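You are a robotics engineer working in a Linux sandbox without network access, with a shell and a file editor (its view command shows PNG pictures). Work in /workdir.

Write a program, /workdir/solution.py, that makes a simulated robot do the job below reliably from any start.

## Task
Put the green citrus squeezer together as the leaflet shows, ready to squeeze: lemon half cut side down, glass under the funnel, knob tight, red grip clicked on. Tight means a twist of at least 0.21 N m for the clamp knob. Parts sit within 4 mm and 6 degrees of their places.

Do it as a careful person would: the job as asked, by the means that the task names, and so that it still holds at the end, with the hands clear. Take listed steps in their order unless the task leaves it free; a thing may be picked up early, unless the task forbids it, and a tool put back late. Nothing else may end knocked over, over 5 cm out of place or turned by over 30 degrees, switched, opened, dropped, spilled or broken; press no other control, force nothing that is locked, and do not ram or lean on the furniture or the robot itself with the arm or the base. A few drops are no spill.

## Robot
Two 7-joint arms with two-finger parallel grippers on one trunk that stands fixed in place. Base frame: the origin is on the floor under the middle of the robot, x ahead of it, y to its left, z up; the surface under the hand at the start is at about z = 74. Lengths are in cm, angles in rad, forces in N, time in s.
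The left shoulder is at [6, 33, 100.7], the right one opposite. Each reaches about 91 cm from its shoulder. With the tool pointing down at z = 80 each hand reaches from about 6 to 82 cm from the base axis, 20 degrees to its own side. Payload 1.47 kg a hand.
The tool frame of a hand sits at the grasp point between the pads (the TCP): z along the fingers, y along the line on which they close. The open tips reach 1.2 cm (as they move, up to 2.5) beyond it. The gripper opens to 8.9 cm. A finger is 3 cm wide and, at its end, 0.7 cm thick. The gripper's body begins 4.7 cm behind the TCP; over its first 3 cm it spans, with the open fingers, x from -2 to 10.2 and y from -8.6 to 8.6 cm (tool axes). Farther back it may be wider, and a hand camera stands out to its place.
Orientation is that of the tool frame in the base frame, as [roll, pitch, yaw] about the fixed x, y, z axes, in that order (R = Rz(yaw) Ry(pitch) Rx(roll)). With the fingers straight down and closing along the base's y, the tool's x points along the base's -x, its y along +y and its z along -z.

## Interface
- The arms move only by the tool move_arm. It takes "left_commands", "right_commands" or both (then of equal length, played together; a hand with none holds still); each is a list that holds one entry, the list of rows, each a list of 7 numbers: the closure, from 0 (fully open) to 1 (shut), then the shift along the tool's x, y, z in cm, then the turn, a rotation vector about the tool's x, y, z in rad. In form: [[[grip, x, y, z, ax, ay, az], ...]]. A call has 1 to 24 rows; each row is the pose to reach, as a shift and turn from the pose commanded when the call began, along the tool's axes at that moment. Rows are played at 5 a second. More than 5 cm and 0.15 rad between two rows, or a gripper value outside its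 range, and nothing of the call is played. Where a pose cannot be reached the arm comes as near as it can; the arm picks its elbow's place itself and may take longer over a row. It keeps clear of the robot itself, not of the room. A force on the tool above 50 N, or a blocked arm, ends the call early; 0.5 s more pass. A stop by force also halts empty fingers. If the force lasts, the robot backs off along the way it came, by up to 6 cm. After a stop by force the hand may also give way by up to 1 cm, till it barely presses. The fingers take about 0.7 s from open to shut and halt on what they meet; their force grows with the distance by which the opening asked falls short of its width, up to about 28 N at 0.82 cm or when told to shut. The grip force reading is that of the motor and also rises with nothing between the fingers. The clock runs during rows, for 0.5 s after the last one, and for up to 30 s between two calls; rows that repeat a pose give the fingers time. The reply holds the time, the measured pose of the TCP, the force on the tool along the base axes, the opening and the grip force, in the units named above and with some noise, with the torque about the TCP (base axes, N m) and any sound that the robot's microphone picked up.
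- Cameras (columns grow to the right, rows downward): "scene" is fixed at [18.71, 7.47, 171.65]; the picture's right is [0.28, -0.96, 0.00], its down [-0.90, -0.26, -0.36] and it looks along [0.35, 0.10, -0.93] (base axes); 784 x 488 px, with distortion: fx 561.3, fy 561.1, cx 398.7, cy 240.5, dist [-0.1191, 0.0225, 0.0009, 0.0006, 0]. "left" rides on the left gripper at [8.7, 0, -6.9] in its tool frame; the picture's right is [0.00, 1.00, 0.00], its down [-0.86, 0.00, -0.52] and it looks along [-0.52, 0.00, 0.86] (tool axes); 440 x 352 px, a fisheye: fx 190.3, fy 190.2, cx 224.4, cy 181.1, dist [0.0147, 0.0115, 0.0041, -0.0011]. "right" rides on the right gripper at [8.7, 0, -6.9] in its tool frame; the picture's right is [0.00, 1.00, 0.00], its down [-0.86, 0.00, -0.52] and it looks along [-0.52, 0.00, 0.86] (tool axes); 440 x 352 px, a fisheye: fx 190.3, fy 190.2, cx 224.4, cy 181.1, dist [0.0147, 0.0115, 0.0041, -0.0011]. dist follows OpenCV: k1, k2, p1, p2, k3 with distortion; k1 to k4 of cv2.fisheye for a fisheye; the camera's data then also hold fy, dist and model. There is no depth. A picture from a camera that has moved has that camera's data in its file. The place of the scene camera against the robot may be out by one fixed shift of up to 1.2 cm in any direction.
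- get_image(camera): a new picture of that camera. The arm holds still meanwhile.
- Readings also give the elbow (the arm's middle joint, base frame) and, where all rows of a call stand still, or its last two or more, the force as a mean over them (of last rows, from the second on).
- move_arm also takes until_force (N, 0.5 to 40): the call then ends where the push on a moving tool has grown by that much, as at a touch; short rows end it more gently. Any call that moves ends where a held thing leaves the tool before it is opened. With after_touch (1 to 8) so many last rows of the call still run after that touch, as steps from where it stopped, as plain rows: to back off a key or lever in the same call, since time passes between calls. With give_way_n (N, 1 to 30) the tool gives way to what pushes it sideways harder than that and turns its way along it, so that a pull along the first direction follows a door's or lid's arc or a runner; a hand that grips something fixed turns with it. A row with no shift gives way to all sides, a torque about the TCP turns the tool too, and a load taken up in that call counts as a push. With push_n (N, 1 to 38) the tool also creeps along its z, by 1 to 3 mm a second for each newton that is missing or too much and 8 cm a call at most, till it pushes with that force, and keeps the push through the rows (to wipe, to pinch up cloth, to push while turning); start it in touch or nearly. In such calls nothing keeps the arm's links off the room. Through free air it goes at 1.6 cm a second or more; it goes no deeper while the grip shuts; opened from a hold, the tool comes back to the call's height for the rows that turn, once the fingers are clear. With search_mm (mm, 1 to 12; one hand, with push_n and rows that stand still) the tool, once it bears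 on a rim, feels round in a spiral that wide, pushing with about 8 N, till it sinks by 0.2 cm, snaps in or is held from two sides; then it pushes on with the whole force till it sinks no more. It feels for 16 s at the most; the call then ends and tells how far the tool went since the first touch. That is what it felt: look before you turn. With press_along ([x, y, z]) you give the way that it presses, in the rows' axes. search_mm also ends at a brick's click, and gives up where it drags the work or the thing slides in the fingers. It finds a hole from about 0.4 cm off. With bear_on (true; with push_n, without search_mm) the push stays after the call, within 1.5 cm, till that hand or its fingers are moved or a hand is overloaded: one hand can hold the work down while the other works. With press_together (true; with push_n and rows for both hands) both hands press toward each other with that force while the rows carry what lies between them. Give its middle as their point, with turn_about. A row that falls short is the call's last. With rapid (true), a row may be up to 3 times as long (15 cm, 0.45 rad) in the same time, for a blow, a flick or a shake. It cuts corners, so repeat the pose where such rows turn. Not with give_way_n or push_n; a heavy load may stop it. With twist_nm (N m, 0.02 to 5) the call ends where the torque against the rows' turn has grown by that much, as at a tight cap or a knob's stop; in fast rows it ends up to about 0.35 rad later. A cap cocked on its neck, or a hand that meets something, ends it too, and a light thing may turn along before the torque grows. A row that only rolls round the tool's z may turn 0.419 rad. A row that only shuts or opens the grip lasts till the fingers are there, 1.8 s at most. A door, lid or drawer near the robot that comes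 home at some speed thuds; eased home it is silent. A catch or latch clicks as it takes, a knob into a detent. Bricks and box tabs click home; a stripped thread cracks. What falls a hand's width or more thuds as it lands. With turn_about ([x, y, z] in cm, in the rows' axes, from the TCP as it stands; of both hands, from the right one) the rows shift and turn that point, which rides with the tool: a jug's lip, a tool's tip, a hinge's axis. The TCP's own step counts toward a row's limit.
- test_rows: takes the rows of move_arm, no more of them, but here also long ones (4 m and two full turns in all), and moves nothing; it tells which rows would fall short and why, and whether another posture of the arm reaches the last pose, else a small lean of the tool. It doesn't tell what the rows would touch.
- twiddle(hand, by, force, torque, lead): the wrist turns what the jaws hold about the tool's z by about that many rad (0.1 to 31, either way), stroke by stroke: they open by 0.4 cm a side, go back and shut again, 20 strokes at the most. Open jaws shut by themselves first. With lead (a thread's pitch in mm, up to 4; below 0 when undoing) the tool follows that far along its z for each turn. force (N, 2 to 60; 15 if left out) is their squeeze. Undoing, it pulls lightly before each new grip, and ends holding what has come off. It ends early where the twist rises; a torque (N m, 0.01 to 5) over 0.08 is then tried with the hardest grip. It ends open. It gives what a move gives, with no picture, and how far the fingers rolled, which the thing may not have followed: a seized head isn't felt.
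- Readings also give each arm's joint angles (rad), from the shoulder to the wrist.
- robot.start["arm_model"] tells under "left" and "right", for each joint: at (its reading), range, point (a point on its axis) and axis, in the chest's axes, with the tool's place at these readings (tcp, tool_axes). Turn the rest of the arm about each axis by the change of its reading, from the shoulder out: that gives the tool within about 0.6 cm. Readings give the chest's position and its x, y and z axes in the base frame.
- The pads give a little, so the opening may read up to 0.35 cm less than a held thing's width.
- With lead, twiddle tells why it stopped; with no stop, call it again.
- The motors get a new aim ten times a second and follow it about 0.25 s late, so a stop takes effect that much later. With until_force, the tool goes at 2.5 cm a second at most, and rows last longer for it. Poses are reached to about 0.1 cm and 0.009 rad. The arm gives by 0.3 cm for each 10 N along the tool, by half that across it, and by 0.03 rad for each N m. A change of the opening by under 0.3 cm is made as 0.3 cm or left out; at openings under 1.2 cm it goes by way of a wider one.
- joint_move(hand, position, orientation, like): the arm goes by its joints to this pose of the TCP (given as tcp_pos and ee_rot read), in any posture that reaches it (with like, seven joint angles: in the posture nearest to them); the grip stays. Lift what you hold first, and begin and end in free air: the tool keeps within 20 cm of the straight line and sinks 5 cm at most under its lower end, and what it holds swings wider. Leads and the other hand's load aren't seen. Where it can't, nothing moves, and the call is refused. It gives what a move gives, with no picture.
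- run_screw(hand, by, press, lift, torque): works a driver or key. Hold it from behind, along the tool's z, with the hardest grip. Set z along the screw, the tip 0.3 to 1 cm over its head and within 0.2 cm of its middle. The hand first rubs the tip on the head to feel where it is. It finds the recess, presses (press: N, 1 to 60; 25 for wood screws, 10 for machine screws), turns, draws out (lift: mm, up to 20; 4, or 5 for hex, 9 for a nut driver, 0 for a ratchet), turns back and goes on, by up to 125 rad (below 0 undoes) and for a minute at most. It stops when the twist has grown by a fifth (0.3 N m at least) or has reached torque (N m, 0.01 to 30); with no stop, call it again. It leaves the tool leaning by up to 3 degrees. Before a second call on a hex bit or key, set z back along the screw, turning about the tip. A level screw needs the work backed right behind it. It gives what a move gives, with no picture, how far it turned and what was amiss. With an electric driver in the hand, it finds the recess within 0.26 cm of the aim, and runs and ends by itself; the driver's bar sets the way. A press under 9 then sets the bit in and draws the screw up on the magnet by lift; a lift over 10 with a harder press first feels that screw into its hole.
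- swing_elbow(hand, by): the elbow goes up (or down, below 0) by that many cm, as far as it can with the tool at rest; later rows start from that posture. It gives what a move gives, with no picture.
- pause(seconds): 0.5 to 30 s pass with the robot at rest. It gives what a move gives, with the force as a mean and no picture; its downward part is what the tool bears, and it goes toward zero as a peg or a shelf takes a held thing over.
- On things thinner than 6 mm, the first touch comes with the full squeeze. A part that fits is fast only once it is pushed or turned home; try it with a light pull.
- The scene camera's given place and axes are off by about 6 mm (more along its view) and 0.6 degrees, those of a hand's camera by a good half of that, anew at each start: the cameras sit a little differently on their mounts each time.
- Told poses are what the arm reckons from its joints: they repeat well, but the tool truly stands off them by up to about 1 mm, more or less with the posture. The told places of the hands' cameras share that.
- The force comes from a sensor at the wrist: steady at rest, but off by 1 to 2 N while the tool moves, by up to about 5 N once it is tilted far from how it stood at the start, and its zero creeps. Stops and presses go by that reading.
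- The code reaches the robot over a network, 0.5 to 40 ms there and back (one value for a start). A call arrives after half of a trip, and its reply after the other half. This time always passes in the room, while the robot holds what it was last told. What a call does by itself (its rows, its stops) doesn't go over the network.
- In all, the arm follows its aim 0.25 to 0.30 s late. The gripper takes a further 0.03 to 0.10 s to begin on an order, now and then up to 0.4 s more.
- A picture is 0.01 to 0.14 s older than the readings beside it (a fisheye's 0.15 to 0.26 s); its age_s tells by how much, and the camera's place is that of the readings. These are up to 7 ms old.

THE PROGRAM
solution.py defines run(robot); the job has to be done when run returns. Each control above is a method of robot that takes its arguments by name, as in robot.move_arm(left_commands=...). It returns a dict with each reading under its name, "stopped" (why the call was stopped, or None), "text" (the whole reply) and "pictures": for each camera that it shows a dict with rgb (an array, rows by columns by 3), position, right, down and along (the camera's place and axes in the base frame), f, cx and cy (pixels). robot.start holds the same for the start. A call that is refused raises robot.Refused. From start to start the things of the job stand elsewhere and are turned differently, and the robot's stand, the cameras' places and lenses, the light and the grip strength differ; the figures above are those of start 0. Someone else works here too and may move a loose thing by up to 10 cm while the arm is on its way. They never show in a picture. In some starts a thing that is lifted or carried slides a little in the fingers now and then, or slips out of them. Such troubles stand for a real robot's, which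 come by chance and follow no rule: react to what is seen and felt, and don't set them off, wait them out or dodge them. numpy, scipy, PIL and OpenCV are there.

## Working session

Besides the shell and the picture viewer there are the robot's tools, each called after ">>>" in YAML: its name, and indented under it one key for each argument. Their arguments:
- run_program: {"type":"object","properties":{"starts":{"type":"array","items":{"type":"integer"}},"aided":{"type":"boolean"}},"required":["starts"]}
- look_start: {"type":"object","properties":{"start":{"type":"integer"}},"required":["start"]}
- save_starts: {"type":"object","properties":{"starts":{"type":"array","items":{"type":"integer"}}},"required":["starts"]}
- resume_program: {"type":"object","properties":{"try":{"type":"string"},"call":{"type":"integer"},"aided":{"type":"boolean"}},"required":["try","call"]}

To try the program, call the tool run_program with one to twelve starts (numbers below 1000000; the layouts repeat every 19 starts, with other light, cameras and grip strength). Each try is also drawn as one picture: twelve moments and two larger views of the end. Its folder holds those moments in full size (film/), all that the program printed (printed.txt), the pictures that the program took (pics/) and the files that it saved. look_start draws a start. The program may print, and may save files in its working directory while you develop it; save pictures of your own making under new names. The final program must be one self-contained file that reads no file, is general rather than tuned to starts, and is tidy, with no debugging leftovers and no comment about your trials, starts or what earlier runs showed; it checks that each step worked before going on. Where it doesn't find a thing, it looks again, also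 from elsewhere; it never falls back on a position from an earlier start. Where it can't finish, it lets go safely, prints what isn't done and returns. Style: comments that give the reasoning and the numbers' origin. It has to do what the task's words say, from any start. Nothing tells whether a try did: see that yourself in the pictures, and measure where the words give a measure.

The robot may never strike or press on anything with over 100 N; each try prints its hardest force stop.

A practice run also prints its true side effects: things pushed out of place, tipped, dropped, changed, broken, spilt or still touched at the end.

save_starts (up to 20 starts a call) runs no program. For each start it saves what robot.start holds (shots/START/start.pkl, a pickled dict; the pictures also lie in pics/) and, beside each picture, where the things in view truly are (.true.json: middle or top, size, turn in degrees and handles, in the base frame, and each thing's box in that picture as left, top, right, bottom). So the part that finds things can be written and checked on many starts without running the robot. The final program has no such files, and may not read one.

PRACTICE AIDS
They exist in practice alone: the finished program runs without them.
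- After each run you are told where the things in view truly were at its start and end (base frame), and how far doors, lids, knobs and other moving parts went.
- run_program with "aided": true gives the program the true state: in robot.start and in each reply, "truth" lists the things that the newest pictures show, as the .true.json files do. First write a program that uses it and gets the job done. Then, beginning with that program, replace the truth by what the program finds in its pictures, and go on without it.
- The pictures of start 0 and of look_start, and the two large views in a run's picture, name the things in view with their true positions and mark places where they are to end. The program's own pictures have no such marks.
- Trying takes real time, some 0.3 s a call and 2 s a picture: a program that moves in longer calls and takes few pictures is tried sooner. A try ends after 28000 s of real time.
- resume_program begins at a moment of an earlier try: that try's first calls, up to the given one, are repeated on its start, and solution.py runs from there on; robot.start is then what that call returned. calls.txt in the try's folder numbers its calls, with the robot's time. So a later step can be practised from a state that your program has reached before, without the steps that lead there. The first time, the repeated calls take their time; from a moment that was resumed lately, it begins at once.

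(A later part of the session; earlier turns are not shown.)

```bash
cd /workdir && cat src/45_top.py && cat src/85_watcher.py
```

```text
# ---------------------------------------------------------------- finding
# A picture is laid out on the table's plane. The table is plain, so whatever
# differs from it there is a thing, and a shape's silhouette tells which.

CELL = 0.25
GRID = np.stack(np.meshgrid(np.arange(24, 100, CELL), np.arange(-56, 76, CELL), TABLE, indexing="ij"), -1)[:, :, 0]


def cell_of(point):
    return np.rint((np.asarray(point)[..., :2] - GRID[0, 0, :2]) / CELL).astype(int)


def grown(mask, cm):
    """The mask made wider by so many cm, or narrower below 0."""
    n = 2 * int(round(abs(cm) / CELL)) + 1
    change = cv2.dilate if cm > 0 else cv2.erode
    return change(mask.astype(np.uint8), cv2.getStructuringElement(cv2.MORPH_ELLIPSE, (n, n))) > 0


def patches(mask, least):
    """The connected parts of a mask that cover more than so many square cm."""
    labels = ndimage.label(mask)[0]
    return [labels == k for k in np.flatnonzero(np.bincount(labels.ravel()) * CELL ** 2 > least) if k]


def cut(image, corner, size):
    """A window of a map, with zeros beyond the map's border."""
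    move = np.float32([[1, 0, -corner[1]], [0, 1, -corner[0]]])
    return cv2.warpAffine(image, move, (int(size[1]), int(size[0])), flags=cv2.INTER_NEAREST)


def ramp(values, none, full):
    return np.clip((values - none) / (full - none), 0, 1).astype(np.float32)


def surface(colour, plain, sample):
    """Follow the light and shade of the surface that the sample cells show: its colour, and where it lies bare."""
    usual = np.median(colour[sample], 0)
    likely = bare = plain & (np.abs(colour - usual) < (0.6, 0.035, 0.05)).all(2)
    for _ in range(3):
        weight = bare.astype(np.float32)[..., None]
        ground = cv2.GaussianBlur(colour * weight, (0, 0), 8) + 0.002 * usual
        ground /= cv2.GaussianBlur(weight, (0, 0), 8)[..., None] + 0.002
        bare = likely & (np.abs(colour - ground) < (0.08, 0.02, 0.03)).all(2)
    return ground, bare


def paints(contrast, rough):
    """How well each cell fits each colour. The contrasts are logarithms; shadows darken the table by up to 0.3."""
    light, red, yellow = contrast.transpose(2, 0, 1)
    maps = dict(green=ramp(red, -0.09, -0.16), red=ramp(red, 0.2, 0.36), yellow=ramp(yellow, 0.2, 0.45))
    grey = 1 - np.max(list(maps.values()), 0)
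    maps["odd"] = np.max([ramp(light, -0.28, -0.45), ramp(light, 0.08, 0.16), ramp(red, -0.007, -0.016),
                          ramp(yellow, -0.014, -0.03), ramp(rough, 10, 18), 1 - grey], 0)
    maps["black"] = grey * ramp(light, -0.5, -0.78)
    maps["steel"] = grey * maps["odd"] * (1 - 0.4 * ramp(light, -0.8, -1.1))
    maps["clear"] = grey * ramp(red, -0.005, -0.013) * ramp(light, -0.45, -0.25) * ramp(yellow, -0.07, -0.04)
    return maps


class TopView:
    def __init__(self, picture):
        self.picture, self.eye = picture, picture.frame[:3, 3]
        uv, coarse = picture.project(GRID), GRID[::4, ::4]
        covered = picture.hidden(coarse.reshape(-1, 3), picture.loads).reshape(coarse.shape[:2])
        # Pixels per cm along the line of sight, where they are fewest.
        self.sharpness = np.float32(picture.data["f"] * (self.eye[2] - TABLE) / ((GRID - self.eye) ** 2).sum(2)).clip(0, 9)
        self.seen = picture.inside(uv, 6) & (self.sharpness > 2.2) & ~grown(covered.repeat(4, 0).repeat(4, 1), 1)
        self.open = self.seen
        smooth, dx, dy = picture.slopes
        rgb = picture.sample(smooth, uv) + 10
        r, g, b = np.log(rgb).transpose(2, 0, 1)
        colour = cv2.GaussianBlur(np.dstack([(r + g + b) / 3, r - g, g - b]), (0, 0), 0.8)
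        rough = cv2.blur(picture.sample(np.sqrt((dx * dx + dy * dy).mean(2)), uv) / rgb.mean(2), (3, 3))
        # The work table is what most of the ground ahead of the robot shows.
        ahead = self.seen & (np.abs(GRID[..., :2] - (60, 20)) < (18, 42)).all(2)
        ahead = ahead if ahead.any() else ~ahead
        rough /= np.percentile(rough[ahead], 35) + 1e-6
        plain = self.seen & (rough < 2.2)
        ground, bare = surface(colour, plain, ahead & (rough < 2.2))
        # Its edge is a line that parts it from a floor of much the same colour, which shows only near the robot.
        self.table = np.zeros(self.seen.shape, bool)
        for cells in patches(grown(bare, -0.25), 100):
            self.table |= cells & (GRID[cells][:, 0].max() > 50)
        # A part may also stand on the paler table that joins it on the right.
        paler = plain & (colour[..., 0] > ground[..., 0] - 0.1) & (colour[..., 2] < ground[..., 2] - 0.06)
        for cells in sorted(patches(paler, 100), key=np.sum)[-1:]:
            if GRID[cells][:, 1].mean() < 0:
                pale = surface(colour, plain & ~bare, cells)[0]
                nearer = ndimage.distance_transform_edt(~cells) < ndimage.distance_transform_edt(~self.table | cells)
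                ground = np.where(nearer[..., None], pale, ground)
                self.table |= cells
        self.paints = {name: np.uint8(255 * paint) for name, paint in paints(colour - ground, rough).items()}

    def silhouette(self, shape, at):
        """The corner cell of a window round the shape, and the cells in it that the shape covers."""
        points = apply(at, shape.beads)
        reach = (self.eye[2] - TABLE) / np.maximum(self.eye[2] - points[:, 2:], 0.2 * (self.eye[2] - TABLE))
        cells = cell_of(self.eye + (points - self.eye) * reach)
        corner = np.clip(cells.min(0) - 9, 0, np.array(GRID.shape[:2]) - 1)
        end = np.maximum(cells.max(0) + 9, corner + 1)
        window, back = GRID[corner[0]:end[0], corner[1]:end[1]], inv(at)
        mask = shape.hides(apply(back, window.reshape(-1, 3)), apply(back, self.eye), 0)
        return corner, mask.reshape(window.shape[:2])

    def explain(self, things, top):
        """Leave open only that part of the table's top which these things don't account for."""
        covered = np.zeros(self.seen.shape, bool)
        for thing in things:
            if thing.carrier is None and thing.kind != "other":
                (i, j), mask = self.silhouette(thing.shape if thing.kind != "glass" else SILHOUETTES["glass"], thing.pose)
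                covered[i:i + mask.shape[0], j:j + mask.shape[1]] |= mask
        self.open = self.seen & top & ~grown(covered, 0.75)
        return self

    def worth(self, point, cells):
        """How good a view of this place these cells give, in pixels per cm."""
        return cut(self.sharpness * cells, cell_of(point) - 12, (25, 25)).mean()

    def overlap(self, kind, at, reach):
        """For each shift within reach (cells): the right colour inside the silhouette, its area, that colour round it."""
        corner, mask = self.silhouette(SILHOUETTES[kind], at)
        size = np.array(mask.shape) + 2 * reach
        seen = cut(self.open.view(np.uint8), corner - reach, size).astype(np.float32)
        paint = cut(self.paints[PAINT.get(kind, "steel")], corner - reach, size) * seen / 255
        rim = 0.3 * (grown(mask, 0.5) & ~mask) + (grown(mask, 1.75) & ~grown(mask, 0.5))
        # What can't be seen counts a little against the shape, so that it isn't found behind things.
        return [cv2.matchTemplate(image, np.float32(cells), cv2.TM_CCORR)
                for image, cells in ((paint, mask), (0.1 + 0.9 * seen, mask), (paint, rim))]


def table_top(views):
    """The cells of the tables, which stand square to the robot; one view alone may take some floor for table."""
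    top = np.zeros(GRID.shape[:2], bool)
    agreed = np.sum([v.table for v in views], 0) > 0.4 * np.sum([v.seen for v in views], 0)
    for cells in patches(grown(agreed, -0.25), 150):
        columns = np.flatnonzero(cells.any(0))
        front = int(np.percentile(cells.argmax(0)[columns], 25))
        top[front:np.flatnonzero(cells.any(1))[-1], columns[0]:columns[-1]] = True
    return top


class Spot:
    """A patch of the table where something unexplained stands; slack is how far from its middle that may be."""

    def __init__(self, cells, maps, slack=1.5):
        self.cells, self.maps, self.slack, self.points = cells, maps, slack, GRID[cells]
        self.colours = {name: paint[cells].sum() * CELL ** 2 for name, paint in maps.items()}
        self.middle = (self.points.min(0) + self.points.max(0)) / 2
        self.radius = np.linalg.norm(self.points - self.middle, axis=1).max()
        self.depths = CELL * ndimage.distance_transform_edt(cells)[cells]
        self.solid = self.depths.max() > 1.15  # thinner spots are shadows and the table's edge

    def pieces(self):
        """A wide spot is several things run together: pieces the size of the rod, round its thickest places."""
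        left, pieces = self.depths * (self.radius > 5), []
        while left.max() > 0.45 and len(pieces) < 8:
            middle = self.points[left.argmax()]
            pieces.append(Spot(self.cells & (np.linalg.norm(GRID - middle, axis=2) < 6), self.maps, 4))
            left = left * (np.linalg.norm(self.points - middle, axis=1) > 5)
        return pieces


def spots(views, known):
    """Patches that most views see covered: seen from elsewhere, a thing covers other table, but the same foot."""
    top = table_top(views)
    weights = [v.sharpness ** 2 * v.explain(known, top).open for v in views]
    total = 255 * (sum(weights) + 1e-3)
    mean = {name: sum(w * v.paints[name] for w, v in zip(weights, views)) / total for name in views[0].paints}
    return [Spot(cells, mean) for cells in patches(grown(grown(grown(mean["odd"] > 0.55, -0.25), 0.75), -0.5), 2)]


def placings(kind, spot, rest):
    """The ways in which a part may rest like that with its middle on a spot, and the step in yaw between them."""
    period = np.pi / 4 if kind == "knob" and on_end(rest) else np.pi if kind in (*LENGTHS, "rod") else 2 * np.pi
    count = 1 if spins(kind, rest) else int(np.ceil(period / (0.21 if kind == "rod" else 0.4)))
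    poses = [yawed(k * period / count, TABLE * EZ) @ rest for k in range(count)]
    return [shifted(at, (spot.middle - apply(at, SILHOUETTES[kind].ball[0])) * (1, 1, 0)) for at in poses], period / count


def likeness(kind, at, views, reach):
    """The best overlap (0 to 1) of silhouette and colour within reach cm of the pose, and the pose that has it."""
    cells = int(reach / CELL)
    inside, area, round_it = np.sum([v.overlap(kind, at, cells) for v in views], 0)
    score = inside / (area + 1) * inside / (inside + round_it + 1)
    best = np.unravel_index(score.argmax(), score.shape)
    return float(score[best]), shifted(at, np.r_[(np.array(best) - cells) * CELL, 0])


def spun(kind, at, angle):
    """A resting part turned about the upright through its middle."""
    return turned_about(at, apply(at, SILHOUETTES[kind].ball[0]), EZ * angle)


def fit(kind, rest, spot, views, known):
    """The part that would explain a spot best, and how well: the overlap of its silhouette times its edges' support."""
    size = SILHOUETTES[kind].ball[1]
    if spot.colours[PAINT.get(kind, "steel")] < 0.15 * size ** 2 or spot.radius < (0.8 if kind == "rod" else 0.35) * size:
        return 0.0, None
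    worths = np.array([v.worth(spot.middle, v.open) for v in views])
    views = [views[i] for i in np.argsort(-worths)[:4] if worths[i] >= 0.5 * worths.max()]
    pictures = [v.picture for v in views]
    reach = min(abs(spot.radius - size) + spot.slack, 8)
    poses, step = placings(kind, spot, rest)
    rough = sorted((likeness(kind, at, views[:2], reach) for at in poses), key=lambda r: -r[0])
    found = [(0.0, None)]
    tried = rough if kind == "lemon" else rough[:3]  # its silhouette hardly tells which way it leans
    for at in [at for score, at in tried if score > max(0.3, 0.85 * rough[0][0])]:
        turns = (0,) if spins(kind, rest) else np.arange(-2, 3) * step / 5
        thing = Thing(kind, max((likeness(kind, spun(kind, at, a), views, 1) for a in turns), key=lambda r: r[0])[1])
        if kind == "rod":
            edges = rod_ends(thing, pictures)
        else:
            edges = measure(on_table(thing, 0.3, step / 4), pictures, known)
        found.append((edges * likeness(kind, thing.pose, views, 0.25)[0], thing))
    return max(found, key=lambda f: f[0])


def rod_ends(rod, pictures):
    """Slide the rod, and turn it end for end, to where its middle line changes at its ends and at the collar's.

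    Its long edges are of no use: the polished steel mirrors the table. Returns how clear the changes are (0 to 1).
    """
    along = np.arange(-25, 10 * ROD_LENGTH + 26) / 10
    strip = np.stack(np.meshgrid((0.0,), (-0.25, 0, 0.25), along, indexing="ij"), -1)[0]
    strip[..., 0] -= 0.35  # the top of the rod
    change = np.zeros(len(along))
    for picture in pictures:
        colour = np.log(picture.sample(picture.slopes[0], picture.project(apply(rod.pose, strip))) + 10)
        step = np.linalg.norm(ndimage.gaussian_filter1d(colour, 2, axis=1, order=1), axis=2).mean(0)
        change += step / (step + 3 * np.median(step) + 1e-6) / len(pictures)
    marks = np.array([0, ROD_STUB, ROD_COLLAR, ROD_LENGTH])
    clear, slide, turned = max((np.interp(slide + ends, along, change).mean(), slide, turned)
                               for slide in np.arange(-10, 11) / 10
                               for turned, ends in enumerate((marks, ROD_LENGTH - marks)))
    rod.pose = shifted(rod.pose, slide * rod.pose[:3, 2] * (1, 1, 0))
    rod.pose = spun("rod", rod.pose, np.pi * turned)
    return clear


def identify(kinds, places, views, known, dropped):
    """Share the spots out among the wanted kinds so that the fits are best in sum; returns (score, thing) pairs."""
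    fits = {}
    for kind in set(kinds):
        ways = rests(kind)[:None if dropped else 1]
        fits[kind] = [max((fit(kind, rest, spot, views, known) for rest in ways), key=lambda f: f[0]) for spot in places]
    table = np.array([[score for score, _ in fits[kind]] for kind in kinds]).reshape(len(kinds), len(places))
    shared = [fits[kinds[i]][j] for i, j in zip(*linear_sum_assignment(-table ** 2)) if table[i, j] > 0]
    found = []
    for score, thing in sorted(shared, key=lambda f: -f[0]):
        if all(np.linalg.norm((thing.middle - t.middle)[:2]) > 2.5 for _, t in found):  # two spots, one thing
            found.append((score, thing))
    return found


def hole_vote(part, pictures, others):
    """Above 0 where the pictures show the part's hole at the end where its pose has it, below 0 where at the other."""
    ring, vote = np.array([heading(a) for a in np.arange(8) * np.pi / 4]), 0.0
    for picture, (z, outward) in product(pictures, ((0, -1), (LENGTHS[part.kind], 1))):
        points = apply(part.pose, np.stack([0.25 * ring, 0.88 * ring]) + z * EZ)
        ray, uv = picture.frame[:3, 3] - points.mean((0, 1)), picture.project(points)
        sharpness = picture.data["f"] * outward * (part.pose[:3, 2] @ ray) / (ray @ ray)
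        hidden = picture.hidden(points.reshape(-1, 3), [t for t in others if t is not part]).any()
        if sharpness > 1.5 and picture.inside(uv).all() and not hidden:
< truncated lines 267-321 >
...The stand as the newest view that shows it well has it. One view alone needs no calibration.

    Parts on the stand cover half its green foot, so the colour only proposes places and the edges decide.
    """
    for view in views[::-1]:
        found = [(0.0, None)]
        for spot in (s for s in spots([view], []) if s.colours["green"] > 25):
            poses, step = placings("stand", spot, np.eye(4))
            rough = sorted((likeness("stand", at, [view], 8) for at in poses), key=lambda r: -r[0])
            for _, at in rough[:8]:
                stand = Thing("stand", at, shape=shape)
                for shift, turn in ((0.8, step / 3), (0.3, step / 8)):
                    edges = measure(on_table(stand, shift, turn), [view.picture], [])
                if likeness("stand", stand.pose, [view], 0.25)[0] > 0.7 * rough[0][0] > 0.15:
                    found.append((edges, stand))
        score, stand = max(found, key=lambda f: f[0])
        if score > 0.48:
            return Thing("stand", stand.pose)
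    return None


def find_leaflet(views):
    """The leaflet's foot is a straight line of 42 cm, with table before it and at its ends, and none behind it."""
    table = grown(np.any([v.table for v in views], 0), 0.75)
    covered = np.float32(np.any([v.seen for v in views], 0) * np.where(table, -1, 1))
    x, y = np.meshgrid(np.arange(-56, 57) * CELL, np.arange(-112, 113) * CELL, indexing="ij")
    found = []
    for yaw in np.radians(np.arange(-20, 21, 2)):
        deep, wide = x * np.cos(yaw) + y * np.sin(yaw), np.abs(y * np.cos(yaw) - x * np.sin(yaw))
        zones = ((deep > 0) & (deep < 7) & (wide < 21), (deep < 0) & (deep > -3) & (wide < 21),
                 (deep > 0) & (deep < 4) & (wide > 21) & (wide < 26))
        pattern = sum(share * zone / zone.sum() for share, zone in zip((0.5, -0.3, -0.2), zones))
        score = cv2.filter2D(covered, -1, np.float32(pattern), borderType=cv2.BORDER_CONSTANT)
        best = np.unravel_index(score.argmax(), score.shape)
        found.append((score[best], yaw, *GRID[best][:2]))
    score, yaw, x, y = max(found)
    if score < 0.55:
        return None
    leaflet = Thing("leaflet", yawed(yaw, (x, y, TABLE)))
    measure(on_table(leaflet, 0.5, 0.015), [v.picture for v in views], [])
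    return leaflet


# ---------------------------------------------------------------- keeping track

class Moved(Stuck):
    """Things aren't where they were thought to be."""

    def __init__(self, things):
        super().__init__(" and ".join(f"the {t.kind}" for t in things) + " not where expected")
        self.things = things


class Nudged(Stuck):
    """The stand is a few mm from where it was measured."""


class Watcher(Mover):
    """Finds the things of the job and keeps track of them."""

    def __init__(self, robot):
        super().__init__(robot)
        self.stand = self.others = self.top = None
        self.fitted = []
        self.jolted = False  # the stand may have been nudged since it was measured
        self.vain_searches = 0  # after each, the views are taken from elsewhere

    def snap(self, name):
        picture = super().snap(name)
        picture.loads = [Thing(t.kind, t.pose, t.carrier) for t in self.things if t.carrier]
        return picture

    def overviews(self, turn=0.0):
        """Four views from above all that stands on the table; between them they show the arms' whole reach."""
        for hand, (x, y, azimuth) in product(HANDS, ((52, 32, -0.7), (56, 6, -1.0))):
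            target = np.array([x, y * side(hand), TABLE])
            for picture in self.look(hand, target, 41, self.radial(hand, target) + (azimuth + turn) * side(hand), 0):
                yield TopView(picture)

    def hand_for(self, point):
        """The hand on that side, unless it is full."""
        hand = HANDS[int(point[1] < 5)]
        return other(hand) if self.load(hand) else hand

    def closer_views(self, points, distance=23, turn=0.0):
        """Two views of each group of these points."""
        points = np.array(points)
        while len(points):
            near = np.linalg.norm(points[:, None, :2] - points[:, :2], axis=2) < 15
            group = near[near.sum(1).argmax()]
            target = np.r_[(points[group].min(0) + points[group].max(0))[:2] / 2, TABLE + 1]
            points, hand = points[~group], self.hand_for(target)
            for azimuth in (0.5 + turn, 1.8 + turn):
                for picture in self.look(hand, target, distance, self.radial(hand, target) + azimuth * side(hand), 0):
                    yield TopView(picture)

    def survey(self):
        """Find stand and leaflet from above, learn on the stand how the cameras sit, then find the parts."""
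        for hand in HANDS:
            self.line(hand, shifted(self.tool(hand), max(0, CLEAR_HEIGHT + 4 - self.tool(hand)[2, 3]) * EZ))
        for turn in (0.0, 0.0, 1.6, -1.2):
            try:
                overviews, closer = self.find_landmarks(turn), self.learn_mounts()
                views = [TopView(view.picture) for view in overviews] + closer  # laid out anew with the true mounts
                break
            except Stuck as trouble:
                self.note("TROUBLE", str(trouble))
                self.rise()
        else:
            raise Stuck("the stand wasn't found")
        for leaflet in (t for t in self.things if t.kind == "leaflet"):
            measure(on_table(leaflet, 0.7, 0.02), [v.picture for v in views], [self.stand])
        self.things += self.find([kind for kind, _, _ in STEPS], views)
        self.see_clutter(views)
        self.top = table_top(views)

    def rise(self):
        """Take the hands up over everything, feeling their way, as what stands near them isn't known."""
        for hand in HANDS:
            if self.tool(hand)[2, 3] < CLEAR_HEIGHT - 1:
                self.feel(hand, (CLEAR_HEIGHT - self.tool(hand)[2, 3]) * unit(EZ - 0.3 * self.tool(hand)[:3, 2]), force=6)

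    def find_landmarks(self, turn):
        unseen = Shape(1, 3).block(rectangle(30, 100, -50, 70), 0, 25, weight=0)
        self.things = [Thing("other", pose((0, 0, TABLE)), shape=unseen)]
        for hand in HANDS:
            self.park(hand, afresh=True)
        views = list(self.overviews(turn))
        self.stand, leaflet = views and find_stand(views), views and find_leaflet(views)
        if not self.stand or not leaflet:
            raise Stuck("stand and leaflet aren't both in sight")
        for view in views:
            self.expect_stand(view.picture)
        self.things, self.others = [self.stand, leaflet], None
        self.wall = leaflet.pose[0, 3] + 17  # its strut needs that much table behind it
        self.see_clutter(views)
        return views

    def expect_stand(self, picture):
        """Before the mounts are known a picture may show the stand 1.5 cm off; beyond that it has been moved."""
        stand = Thing("stand", self.stand.pose)
        if measure(on_table(stand, 0.8, 0.04), [picture], []) < 0.3 and support(stand, [picture], [])[1] > 60:
            raise Moved([self.stand])

    @property
    def known(self):
        return [t for t in self.things if t is not self.others]

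    def see_clutter(self, views):
        self.things, self.others = self.known, clutter(views, self.known)
        self.things.append(self.others)

    def learn_mounts(self):
        """Each camera looks at the stand from four sides."""
        pictures, target = [], apply(self.stand.pose, (2.5, 0, 9))
        for hand, (azimuth, tilt) in product(HANDS[::-1], ((-1.5, 0), (-0.5, 0.5), (0.5, 0.1), (1.5, 0.5))):
            for picture in self.look(hand, target, 25, self.radial(hand, target) + azimuth * side(hand), tilt, 2.5):
                self.expect_stand(picture)
                pictures.append(picture)
        for camera in self.cameras.values():
            camera.fix = np.eye(4)
        calibrate([on_table(self.stand, 1, 0.05)] + [open_fingers(hand) for hand in HANDS], pictures, [self.stand],
                  list(self.cameras.values()), 0.6)
        agreeing = [p.camera.name for p in pictures if support(self.stand, [p], [])[0] > 0.42]
        self.note("calibrated", np.array([support(self.stand, [p], [])[0] for p in pictures]))
        if len(agreeing) < len(pictures) or min(map(agreeing.count, HANDS)) < 2:
            raise Stuck("the views of the stand don't agree")
        return [TopView(picture) for picture in pictures]

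    def find(self, kinds, views, dropped=False):
        """Find parts in the views; go closer where they show a find dimly, or a spot that may be a missing part."""
        def dim(place):
            return max(view.worth(place, view.seen) for view in views) < 4.5

        sure, left, visited = [], list(kinds), [np.zeros(3)]
        for _ in range(4):
            scores = find_parts(left, views, self.known + sure, dropped)
            found, places = sure + list(scores), [part.middle for part in scores]
            if len(found) < len(kinds):
                places += [spot.middle for spot in spots(views, self.known + found) if spot.radius < 12]
            places = [p for p in places if dim(p) and np.linalg.norm(p - visited, axis=1).min() > 6]
            if not places:
                break
            for part in (part for part, score in scores.items() if score > 0.4 and not dim(part.middle)):
                sure.append(part)
                left.remove(part.kind)
            views += self.closer_views(places)
            visited += places
        for part in found:
            if part.kind == "grip" or (part.kind == "knob" and dropped):
                face(part, [v.picture for v in views], self.known + found)
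        return found

    def search(self, lost):
        """Find things anew: round where they were, then all over the table, then once more from other sides.

        What isn't found is kept as clutter only; returns whether all were found.
        """
        if self.stand in lost:
            self.search_stand(nearby=False)
        lost, flat = [t for t in lost if t is not self.stand], [t for t in lost if t.kind in FLOORS]
        self.things = [t for t in self.things if t not in lost]
        places, views, turn = [t.middle for t in lost], [], wrap(0.6 * self.vain_searches, 2.2)
        for more in (self.closer_views(places, 30, turn), self.overviews(turn), self.closer_views(places, 25, turn - 1.6),
                     self.overviews(turn + 1.6)):
            views += more if lost else ()
            for found in self.find([t.kind for t in lost], views, dropped=True) if lost and views else ():
                thing = min((t for t in lost if t.kind == found.kind), key=lambda t: np.linalg.norm(t.middle - found.middle))
                thing.pose = found.pose
                lost.remove(thing)
                self.things.append(thing)
                skin = self.others.shape.skin
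                self.others.shape.skin = skin[np.linalg.norm((skin - thing.middle)[:, :2], axis=1) > thing.shape.ball[1] + 1]
        if lost and views:
            self.vain_searches += 1
            self.see_clutter(views)
        for part in (t for t in flat if t not in lost):
            face(part, self.inspect(part), self.things)
            self.note("faced", part.pose)
        return not lost

    def search_stand(self, nearby=True):
        """Measure the stand anew: from three sides where it stood, or else from high above."""
        if nearby:
            seen = self.built()
            pictures, doubt = self.inspect(self.stand, 25, (-1.2, 0, 1.2)), on_table(seen, 0.4, 0.04)
            score = measure(doubt, pictures, self.loose)
            self.note("restand", len(pictures), score, doubt.x[[0, 1, 5]])
            if score > 0.5:
                return self.move_stand(seen.pose)
        self.rise()
        reach = Shape(1, 2).lathe([(11, 0), (11, 24)], weight=0)  # all that the column may now stand in
        self.things.append(Thing("other", self.stand.pose, shape=reach))
        try:
            for turn in (0.0, -1.6, 1.2):
                stand = find_stand(list(self.closer_views([self.stand.middle], 41, turn)), self.built().shape)
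                if stand:
                    self.move_stand(stand.pose)
                    self.jolted = True
                    return
        finally:
            self.things.pop()
        raise Stuck("the stand is nowhere to be seen")

    def built(self):
        """The stand with what the fitted parts hide of it."""
        parts = [(t.shape, inv(self.stand.pose) @ t.pose) for t in self.fitted]
        return Thing("stand", self.stand.pose, shape=self.stand.shape.covered_by(parts))

    @property
    def loose(self):
        return [t for t in self.known if t is not self.stand and t not in self.fitted]

    def move_stand(self, to):
        change, self.jolted = to @ inv(self.stand.pose), False
        for thing in [self.stand] + self.fitted:
            thing.pose = change @ thing.pose

    def check_stand(self, picture):
        """One picture measures the stand to about 2 mm: enough to tell that it has been moved or nudged."""
        seen = Thing("stand", self.stand.pose)
        doubt = Unknown(seen, (0.3, 0.3, 0.02, 0, 0, 0.03), pose(seen.pose[:3, 3]))
        others = [t for t in self.things if t is not self.stand]
        score, (before, outline) = measure(doubt, [picture], others), support(self.stand, [picture], others)
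        self.note("stand", before, score, outline, doubt.x[[0, 1, 5]])
        if outline > 60 and score < 0.35:
            raise Moved([self.stand])
        if outline > 60 and before < 0.6 * score and np.linalg.norm(doubt.x * (1, 1, 0, 0, 0, 6)) > 0.35:
            self.jolted = True
            raise Nudged("the stand has been nudged")

    def check_loose(self, picture, but):
        """Anything loose near the hand that the picture should show, and doesn't, may now stand in its way."""
        gone = []
        for thing in self.loose + [self.stand]:
            if np.linalg.norm((thing.middle - but.middle)[:2]) < 22 and thing is not but and thing.kind != "leaflet":
                score, outline = support(thing, [picture], self.things, 1.5)
                self.note("  near", thing.kind, score, outline)
                gone += [thing] * bool(outline > 40 and score < 0.2)
        if gone:
            raise Moved(gone)

    def note(self, *what):
        pass

    def inspect(self, thing, distance=20, azimuths=(-0.8, 0.8)):
        """Pictures of a thing from several sides, taken by the hand that is free and nearer."""
        target = thing.middle
        hands = sorted(HANDS, key=lambda h: (bool(self.load(h)), np.linalg.norm(self.tool(h)[:3, 3] - target)))
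        pictures = []
        for hand, azimuth in product(hands, azimuths):
            if len(pictures) < len(azimuths):
                pictures += self.look(hand, target, distance, self.radial(hand, target) + azimuth * side(hand), 0.5)
        return pictures
```

```bash
cd /workdir && sed -n 255,325p src/45_top.py; sed -n 283,302p src/90_job.py
```

```text
    return found


def hole_vote(part, pictures, others):
    """Above 0 where the pictures show the part's hole at the end where its pose has it, below 0 where at the other."""
    ring, vote = np.array([heading(a) for a in np.arange(8) * np.pi / 4]), 0.0
    for picture, (z, outward) in product(pictures, ((0, -1), (LENGTHS[part.kind], 1))):
        points = apply(part.pose, np.stack([0.25 * ring, 0.88 * ring]) + z * EZ)
        ray, uv = picture.frame[:3, 3] - points.mean((0, 1)), picture.project(points)
        sharpness = picture.data["f"] * outward * (part.pose[:3, 2] @ ray) / (ray @ ray)
        hidden = picture.hidden(points.reshape(-1, 3), [t for t in others if t is not part]).any()
        if sharpness > 1.5 and picture.inside(uv).all() and not hidden:
            middle, wall = np.median(picture.sample(picture.slopes[0], uv)[..., 0], 1)
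            vote += outward * sharpness ** 2 * (middle / (wall + 1) - 0.77)  # a hole has 0.3 to 0.7 of the wall's light
    return vote


def floor_vote(part, pictures, others):
    """The same for dish and strainer: seen aslant, an upright one shows where its floor meets its far wall."""
    foot, vote = pose((*part.pose[:2, 3], TABLE + 0.27)), 0.0
    for picture in pictures:
        x, y, z = ray = foot[:3, 3] - picture.frame[:3, 3]
        corners, arc = polygon(FLOORS[part.kind], 24, np.arctan2(y, x) - np.pi / 4)[:7], Shape()
        for a, b in zip(corners, corners[1:]):
            arc.line((*a, 0), (*b, 0))
        share, seen = support(Thing("floor", foot, shape=arc), [picture], [t for t in others if t is not part], 1.5)
        if seen > 10 and picture.data["f"] * np.hypot(x, y) / (ray @ ray) > 4:  # pixels for each cm of the wall
            vote += share - 0.3
    return vote * part.pose[2, 2]


def face(part, pictures, others):
    """Turn a part's pose end for end if the pictures say so; tells whether it did."""
    wrong = (floor_vote if part.kind in FLOORS else hole_vote)(part, pictures, others) < 0
    if wrong:
        part.pose = part.pose @ end_for_end(part.kind)
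    return wrong


def find_parts(kinds, views, known, dropped):
    """The scores of the parts that are found, by part.

    Once a part is accounted for, one close beside it has a spot of its own; in the last round spots are cut up.
    """
    found, left = {}, list(kinds)
    for cut_up in (False, False, True):
        places = spots(views, known + list(found)) if left else []
        places = [piece for spot in places for piece in spot.pieces()] if cut_up else places
        for score, part in identify(left, places, views, known + list(found), dropped):
            if score > (0.3 if cut_up else 0.25) * CLEARNESS[part.kind]:
                found[part] = score
                left.remove(part.kind)
    return found


def clutter(views, known):
    """Whatever else stands about, as heaps that are the higher the wider they are."""
    heaps, skins = Shape(), cKDTree(np.vstack([apply(t.pose, t.shape.skin)[:, :2] for t in known]))
    for spot in spots(views, known):
        if spot.solid and np.median(skins.query(spot.points[:, :2])[0]) > 2:  # nearer than that it is a thing's shadow
            heaps.skin = np.vstack([heaps.skin, spot.points + np.minimum(1 + 3.4 * spot.depths, 11)[:, None] * EZ])
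    heaps.points = np.zeros((1, 3))
    return Thing("other", np.eye(4), shape=heaps)


def find_stand(views, shape=SHAPES["stand"]):
    """The stand as the newest view that shows it well has it. One view alone needs no calibration.

    Parts on the stand cover half its green foot, so the colour only proposes places and the edges decide.
    """
    for view in views[::-1]:
    def ease_in(self, step, hand):
        """Dish and strainer have 1 to 2 mm of play, and swing between the pads when one side bears on the seat's rim.

        So they go down by about 1 mm at a time, and where they bear, the torque tells which way to shift them.
        """
        self.stand_still(hand)
        foot, axis = step.seat[:3, 3] + step.lead * EZ, step.seat[:3, 2]
        idle, unloaded = self.torque(hand, foot), self.reading(hand, "contact_force")[2]
        way = (step.lead - self.height(step)) * axis
        for _ in range(24):
            self.line(hand, shifted(self.tool(hand), way), rest=2)
            bears = self.reading(hand, "contact_force")[2] - unloaded > 1.0
            self.note("eased", inv(step.seat) @ self.tool(hand) @ step.part.pose, self.reading(hand, "contact_force")[2] - unloaded, self.torque(hand, foot) - idle)
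            if self.height(step) < (0.25 if bears else 0.05):
                return True
            way = 0.05 * axis - 0.1 * unit(np.cross(EZ, self.torque(hand, foot) - idle)) if bears else -0.13 * axis
        return False

    # ---- the knob
```

```bash
cd /workdir && cat src/30_parts.py
```

```text
# ---------------------------------------------------------------- the kit
# Sizes were measured on the parts with the hand cameras. Each part's frame has
# its origin at the bottom of its mating axis and z the way it points when
# fitted. The stand's frame is at the foot of the column, x toward the dish.

CUP_AXIS = 6.25  # from the column to the axis that dish, glass, funnel and lemon share
SHOULDER = 22.2  # where the square column ends and the threaded stud begins
STUD_TOP = 23.8
SOCKET = pose((3.86, 3.0, 7.31), EY * np.radians(-20))  # mouth of the lever socket, in the head's frame
ROD_STUB, ROD_COLLAR, ROD_LENGTH = 3.15, 4.95, 11.8  # ends of the short stub, the hex collar and the shaft
GRIP_LENGTH = 5.8
ROD_DEPTH = 2.1  # how far the rod goes into its socket
GRIP_DEPTH = 2.55  # how far the red grip goes over the rod


def base_shape():
    half = [(-2.9, 3.82), (-2.23, 4.99), (-1.21, 5.6), (8.91, 6.32), (10.52, 5.74), (11.64, 4.73), (12.37, 3.28)]
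    plate = [(x, -y) for x, y in half] + half[::-1]
    s = Shape(0.3).block(plate, 0.3, 1.33, weight=0).loop(plate, 1.33).loop(plate, 0.3)
    return s.circle(2.07, 1.41, 0.5).circle(1.46, 4.72, 0.5).lathe([(2.05, 1.35), (1.42, 4.75)])


def stand_shape():
    s = base_shape()
    s.block(square(0.74), 4.7, SHOULDER - 0.2, weight=0).loop(square(0.76), SHOULDER - 0.18, trim=0.1)
    for corner in square(0.72):
        s.line((*corner, 5.5), (*corner, SHOULDER - 0.3))
    s.lathe([(0.38, SHOULDER), (0.38, STUD_TOP - 0.06)]).circle(0.37, STUD_TOP - 0.06)
    return s.at(pose((CUP_AXIS, 0, 0))).circle(3.14, 1.41, 0.5)


def dish_shape():
    s = Shape().circle(2.96, 1.3).circle(2.66, 0.28).circle(2.7, 0, 0.3)
    return s.lathe([(2.7, 0), (2.96, 1.3)], capped(frustum_planes(2.64, 0.25, 2.9, 1.3), 0.25, 2), 0.5)


def glass_shape():
    """Its rim's two edges and its thick foot show; its sides hardly do."""
    s = Shape().circle(2.64, 5.65, 0.5).circle(2.31, 5.65, 0.5).circle(1.85, 1.04).circle(2.13, 0.1)
    return s.lathe([(2.1, 0), (2.15, 0.5)], weight=0).lathe([(2.15, 0.5), (2.64, 5.62)], weight=0.15, opaque=False)


def sleeve_shape():
    s = Shape().circle(1.43, 4.74).circle(1.4, 0.05).circle(1.13, 4.85, 0.3)
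    return s.lathe([(1.4, 0), (1.42, 4.76)])


def bracket_shape():
    s = Shape().block(square(1.35), 0, 1.8, prism_planes(square(0.88)), inset=0.06).loop(square(0.88), 1.8, 1.5, 0.15)
    s.block(rectangle(1.35, 2.5, -1, 1), 0, 1.8, weight=0)
    s.at(pose((CUP_AXIS, 0, 0))).circle(3.86, 1.82).circle(3.86, 0, 0.5).circle(3.32, 1.75).circle(3.29, 0, 0.5)
    return s.lathe([(3.86, 0), (3.86, 1.82)], frustum_planes(3.29, 0, 3.34, 1.82))


def funnel_shape():
    s = Shape().circle(3.49, 4.36).circle(2.9, 2.49).circle(1.1, 0.89)
    s.lathe([(1.25, 0), (1.25, 0.8)], frustum_planes(1.2, 0, 1.2, 1), 0)
    s.lathe([(1.25, 0.8), (3.02, 2.2)], frustum_planes(1.1, 0.85, 2.92, 2.35), 0)
    return s.lathe([(3.02, 2.2), (3.5, 4.38)], frustum_planes(2.95, 2.2, 3.2, 4.38), 0.3)


def strainer_shape():
    s = Shape().circle(3.06, 1.58).circle(2.9, 1.68).circle(2.9, 0.27).circle(3.07, 0.04, 0.3)
    return s.lathe([(3.04, 0), (3.08, 1.6)], capped(frustum_planes(2.92, 0.26, 2.9, 1.68), 0.26, 2), 0.5)


def lemon_shape():
    dome = [(2.46 * np.cos(a) ** 0.91, 2.98 * np.sin(a) ** 0.71) for a in np.linspace(0, 1.5, 24)]
    return Shape(0.1).circle(2.44, 0).lathe(dome)


def head_shape():
    s = Shape().block(square(1.35), 0, 6.0, prism_planes(square(0.87)), inset=0.06).loop(square(0.87), 6.0, 2, 0.15)
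    s.block(rectangle(1.35, 3.74, -0.62, 0.62), 2.7, 5.68)
    s.block(rectangle(3.74, 7.6, -1.24, 1.24), 2.4, 5.9, inset=0.08)
    s.at(pose((6.2, 0, 0))).circle(0.595, 8.1).lathe([(0.595, 5.9), (0.595, 8.1)])
    s.circle(2.98, 0).lathe([(2.98, 0), (2.7, 0.8), (2.0, 1.6), (1.0, 2.1)], weight=0)
    s.at(pose((5.01, 0, 4.08), EX * -np.pi / 2)).circle(1.17, 4.06).lathe([(1.17, 1.3), (1.17, 4.06)])
    s.at(SOCKET).circle(0.9, 0).circle(0.52, -0.08, 2)
    return s.lathe([(0.9, -2.2), (0.9, 0)], frustum_planes(0.55, -2, 0.55, 0))


def knob_shape():
    return Shape(0.15).block(polygon(1.6, 8, np.pi / 8), 0.06, 1.9, trim=0.1)


def rod_shape():
    s = Shape().circle(0.49, 0, 2).lathe([(0.49, 0), (0.49, ROD_STUB)])
    s.block(polygon(0.86, 6, np.pi / 6), ROD_STUB, ROD_COLLAR, trim=0.05)
    return s.lathe([(0.49, ROD_COLLAR), (0.49, ROD_LENGTH - 0.05)]).circle(0.49, ROD_LENGTH - 0.05, 2)


def grip_shape():
    s = Shape().circle(1.19, 0.03, 2).circle(1.12, GRIP_LENGTH - 0.03, 2)
    return s.lathe([(1.2, 0), (1.2, GRIP_LENGTH)])


def leaflet_shape():
    """A board on its lower front edge, leaning back along x."""
    s = Shape(0.8, 1.0).at(pose(turn=EY * np.radians(22)))
    corners = [(0, -21, 0), (0, 21, 0), (0, 21, 28.5), (0, -21, 28.5)]
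    for a, b in zip(corners, corners[1:] + corners[:1]):
        s.line(a, b)
    s.block(rectangle(0, 0.4, -21, 21), 0, 28.5, weight=0)
    s.skin = s.skin * (1, 1.04, 1.02) - 0.8 * EX  # it is light and less well measured than the parts
    return s


SHAPES = dict(leaflet=leaflet_shape(), stand=stand_shape(), dish=dish_shape(), glass=glass_shape(), sleeve=sleeve_shape(),
              bracket=bracket_shape(), funnel=funnel_shape(), strainer=strainer_shape(), lemon=lemon_shape(),
              head=head_shape(), knob=knob_shape(), rod=rod_shape(), grip=grip_shape())

# The leaflet's steps 2 to 13: each part, what it is lined up with, and its place in that one's frame.
# The heights are the sums of the parts below.
STEPS = [("dish", "stand", pose((CUP_AXIS, 0, 1.4))), ("glass", "stand", pose((CUP_AXIS, 0, 1.65))),
         ("sleeve", "stand", pose((0, 0, 4.8))), ("bracket", "stand", pose((0, 0, 9.6))),
         ("funnel", "stand", pose((CUP_AXIS, 0, 8.0))), ("strainer", "funnel", pose((0, 0, 3.65))),
         ("lemon", "stand", pose((CUP_AXIS, 0, 11.95))), ("sleeve", "stand", pose((0, 0, 11.4))),
         ("head", "stand", pose((0, 0, 16.2))), ("knob", "stand", pose((0, 0, SHOULDER))),
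         ("rod", "head", SOCKET @ pose((0, 0, -ROD_DEPTH))), ("grip", "rod", pose((0, 0, ROD_LENGTH - GRIP_DEPTH)))]

# How a part lies on the table, before its own shift and turn. The rod rests on
# a flat of its collar and on its long end, so its stub points 2 degrees up.
LYING = dict(rod=pose((0, 0, 0.75), EY * np.radians(92)) @ pose((0, 0, -4.0)),
             grip=pose((0, 0, 1.2), EY * np.pi / 2) @ pose((0, 0, -GRIP_LENGTH / 2)))


def tipped(foot, shoulder):
    """How a round part lies that has fallen over onto two of its edges, each given as (radius, z)."""
    at = pose(turn=EY * np.arctan2(shoulder[1] - foot[1], shoulder[0] - foot[0]))
    return shifted(at, -apply(at, (foot[0], 0, foot[1]))[2] * EZ)


LENGTHS = dict(grip=GRIP_LENGTH, knob=1.96, sleeve=4.76, dish=1.3, strainer=1.68)  # of parts with two like ends
FLOORS = dict(dish=2.66, strainer=2.9)  # the radii inside


def end_for_end(kind):
    return pose((0, 0, LENGTHS[kind]), np.pi * EX)


# How parts can come to lie that fall over when they slip from the fingers; the lemon rests on its dome at 149 degrees.
FALLEN = dict(sleeve=[tipped((1.42, 0), (1.42, 4.76))], glass=[tipped((2.13, 0.1), (2.64, 5.62))],
              funnel=[tipped((1.27, 0), (3.0, 2.28)), tipped((3.02, 2.2), (3.5, 4.38)), tipped((3.5, 4.38), (0, 4.38))],
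              lemon=[tipped((1.4, 2.64), (0.54, 3.15)), tipped((0.1, 2.98), (0, 2.98))],
              knob=[tipped((1.48, 0), (1.48, 1.9)), tipped((1.48, 1.9), (0, 1.9))],
              dish=[end_for_end("dish")], strainer=[end_for_end("strainer")])


def rests(kind):
    """The ways in which a part may lie, the usual one first."""
    return [LYING.get(kind, np.eye(4))] + FALLEN.get(kind, [])


# What shows against the table: each part's colour, and its silhouette where that isn't its whole shape.
PAINT = dict(stand="green", glass="clear", sleeve="black", knob="black", lemon="yellow", grip="red")
CLEARNESS = defaultdict(lambda: 1.0, glass=0.65)  # the glass's edges get that share of the others' support
SILHOUETTES = dict(SHAPES, stand=base_shape(), glass=Shape().lathe([(2.1, 0), (2.64, 5.62)]))
ROUND_KINDS = ("dish", "glass", "sleeve", "funnel", "strainer", "lemon")


def on_end(at):
    return abs(at[2, 2]) > 0.9


def spins(kind, at):
    """Whether a turn about the upright leaves the part as it is."""
    return kind in ROUND_KINDS and on_end(at)


class Thing:
    """A shape somewhere: its pose is in the base frame, or in the tool frame of the hand that carries it."""

    def __init__(self, kind, at, carrier=None, shape=None):
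        self.kind, self.pose, self.carrier = kind, at, carrier
        self.shape = shape or SHAPES[kind]

    @property
    def middle(self):
        return apply(self.pose, self.shape.ball[0])


# ---------------------------------------------------------------- the gripper
# Sizes from the task's description and from a look with the other hand's camera.

FULL_GAP = 8.88
FINGER_HALF_WIDTH = 1.55
CAMERA_MOUNT = pose((8.65, 0, -6.94), unit([[0, 1, 0], [-0.856, 0, -0.517], [-0.517, 0, 0.856]]).T)


def tip_reach(gap):
    """How far the tips stand beyond the TCP: they swing on 5.5 cm links, 1.2 cm when open, 2.5 cm at most."""
    return np.sqrt(5.5 ** 2 - (gap / 2 - 0.9) ** 2) - 3.0


def pointing(azimuth, tilt):
    """Tool axes with the fingers down, leaning by tilt toward the azimuth; at tilt > 0 the camera is on the low side."""
    return (yawed(azimuth) @ pose(turn=np.diag([-1.0, 1, -1])) @ pose(turn=EY * -tilt))[:3, :3]


@lru_cache(None)
def hand_balls(gap):
    """Rows of x, y, z and radius in the tool frame: exact at the fingers, 3 mm too large elsewhere."""
    g, tip, balls = gap / 2, tip_reach(gap), []
    for s in (-1, 1):
        balls += [(x, s * (g + 0.33), tip - z, 0.33) for x in (-1.25, -0.4, 0.4, 1.25) for z in (0.3, 1.0)]
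        balls += [(x, s * (g + 0.7), tip - z, 0.7) for x in (-0.9, 0, 0.9) for z in (2.1, 3.2)]
        balls += [(x, s * (g + 1.0), tip - 4.7, 1.2) for x in (-0.6, 0.6)]
        balls += [(0, s * (3.3 + 0.4 * gap), tip - 6, 1.3), (0, s * (5 + 0.33 * gap), tip - 7.6, 1.3)]
        balls += [(0, s * 2.8, -7.3, 2.8), (0, s * 2.1, -10, 3.5), (0, s * 1.1, -13, 4.1)]
    balls += [(x, y, -6, 1.4) for x in (-1.2, 1.2) for y in (-4, -2, 0, 2, 4)]
    balls += [(0, 0, z, 4.3) for z in (-17, -21, -26)]
    balls += [(-4.4, y, z, 1.85) for y in (-1.6, 0, 1.6) for z in (-9.2, -11.1)]  # the box opposite the camera
    balls += [(9.2, 0, -8.3, 2.4), (6.8, 0, -10.3, 1.1), (5, 0, -11.6, 1.1)]  # the camera and its stalk
    return np.array(balls)


@lru_cache(None)
def hand_shape(gap):
    """The hand as it hides things, and the fingers' outline against the table as its own camera sees it."""
    g, tip, w, s = gap / 2, tip_reach(gap), FINGER_HALF_WIDTH, Shape(0.15, 2.0)
    for k in (-1, 1):
        s.line((w - 0.11, k * (g + 0.25), tip - 0.1), (w - 0.11, k * (g + 0.55), tip - 0.1), 3)
        s.line((w, k * (g + 0.69), tip - 0.3), (w, k * (g + 0.69), tip - 1.3))
        if gap > 3:
            s.line((1.15, k * g, tip - 0.2), (-1.15, k * g, tip - 0.2))
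            s.line((-1.45, k * g, tip - 0.6), (-1.45, k * g, tip - 2.6))
        s.block(rectangle(-w, w, *sorted((k * g, k * (g + 0.66)))), tip - 4, tip, weight=0)
        s.block(rectangle(-1.1, 1.1, *sorted((k * g, k * (g + 1.4)))), tip - 4, tip - 1.4, weight=0)
        s.block(rectangle(-1.6, 1.6, *sorted((k * g, k * (g + 2.0)))), tip - 7, tip - 3.8, weight=0)
        s.block(rectangle(-1.2, 1.2, *sorted((k * 2.0, k * (6 + 0.3 * gap)))), -9, tip - 5, weight=0)
    s.block(rectangle(-2.6, 2.6, -5.2, 5.2), -15, -4.7, weight=0)
    return s
```

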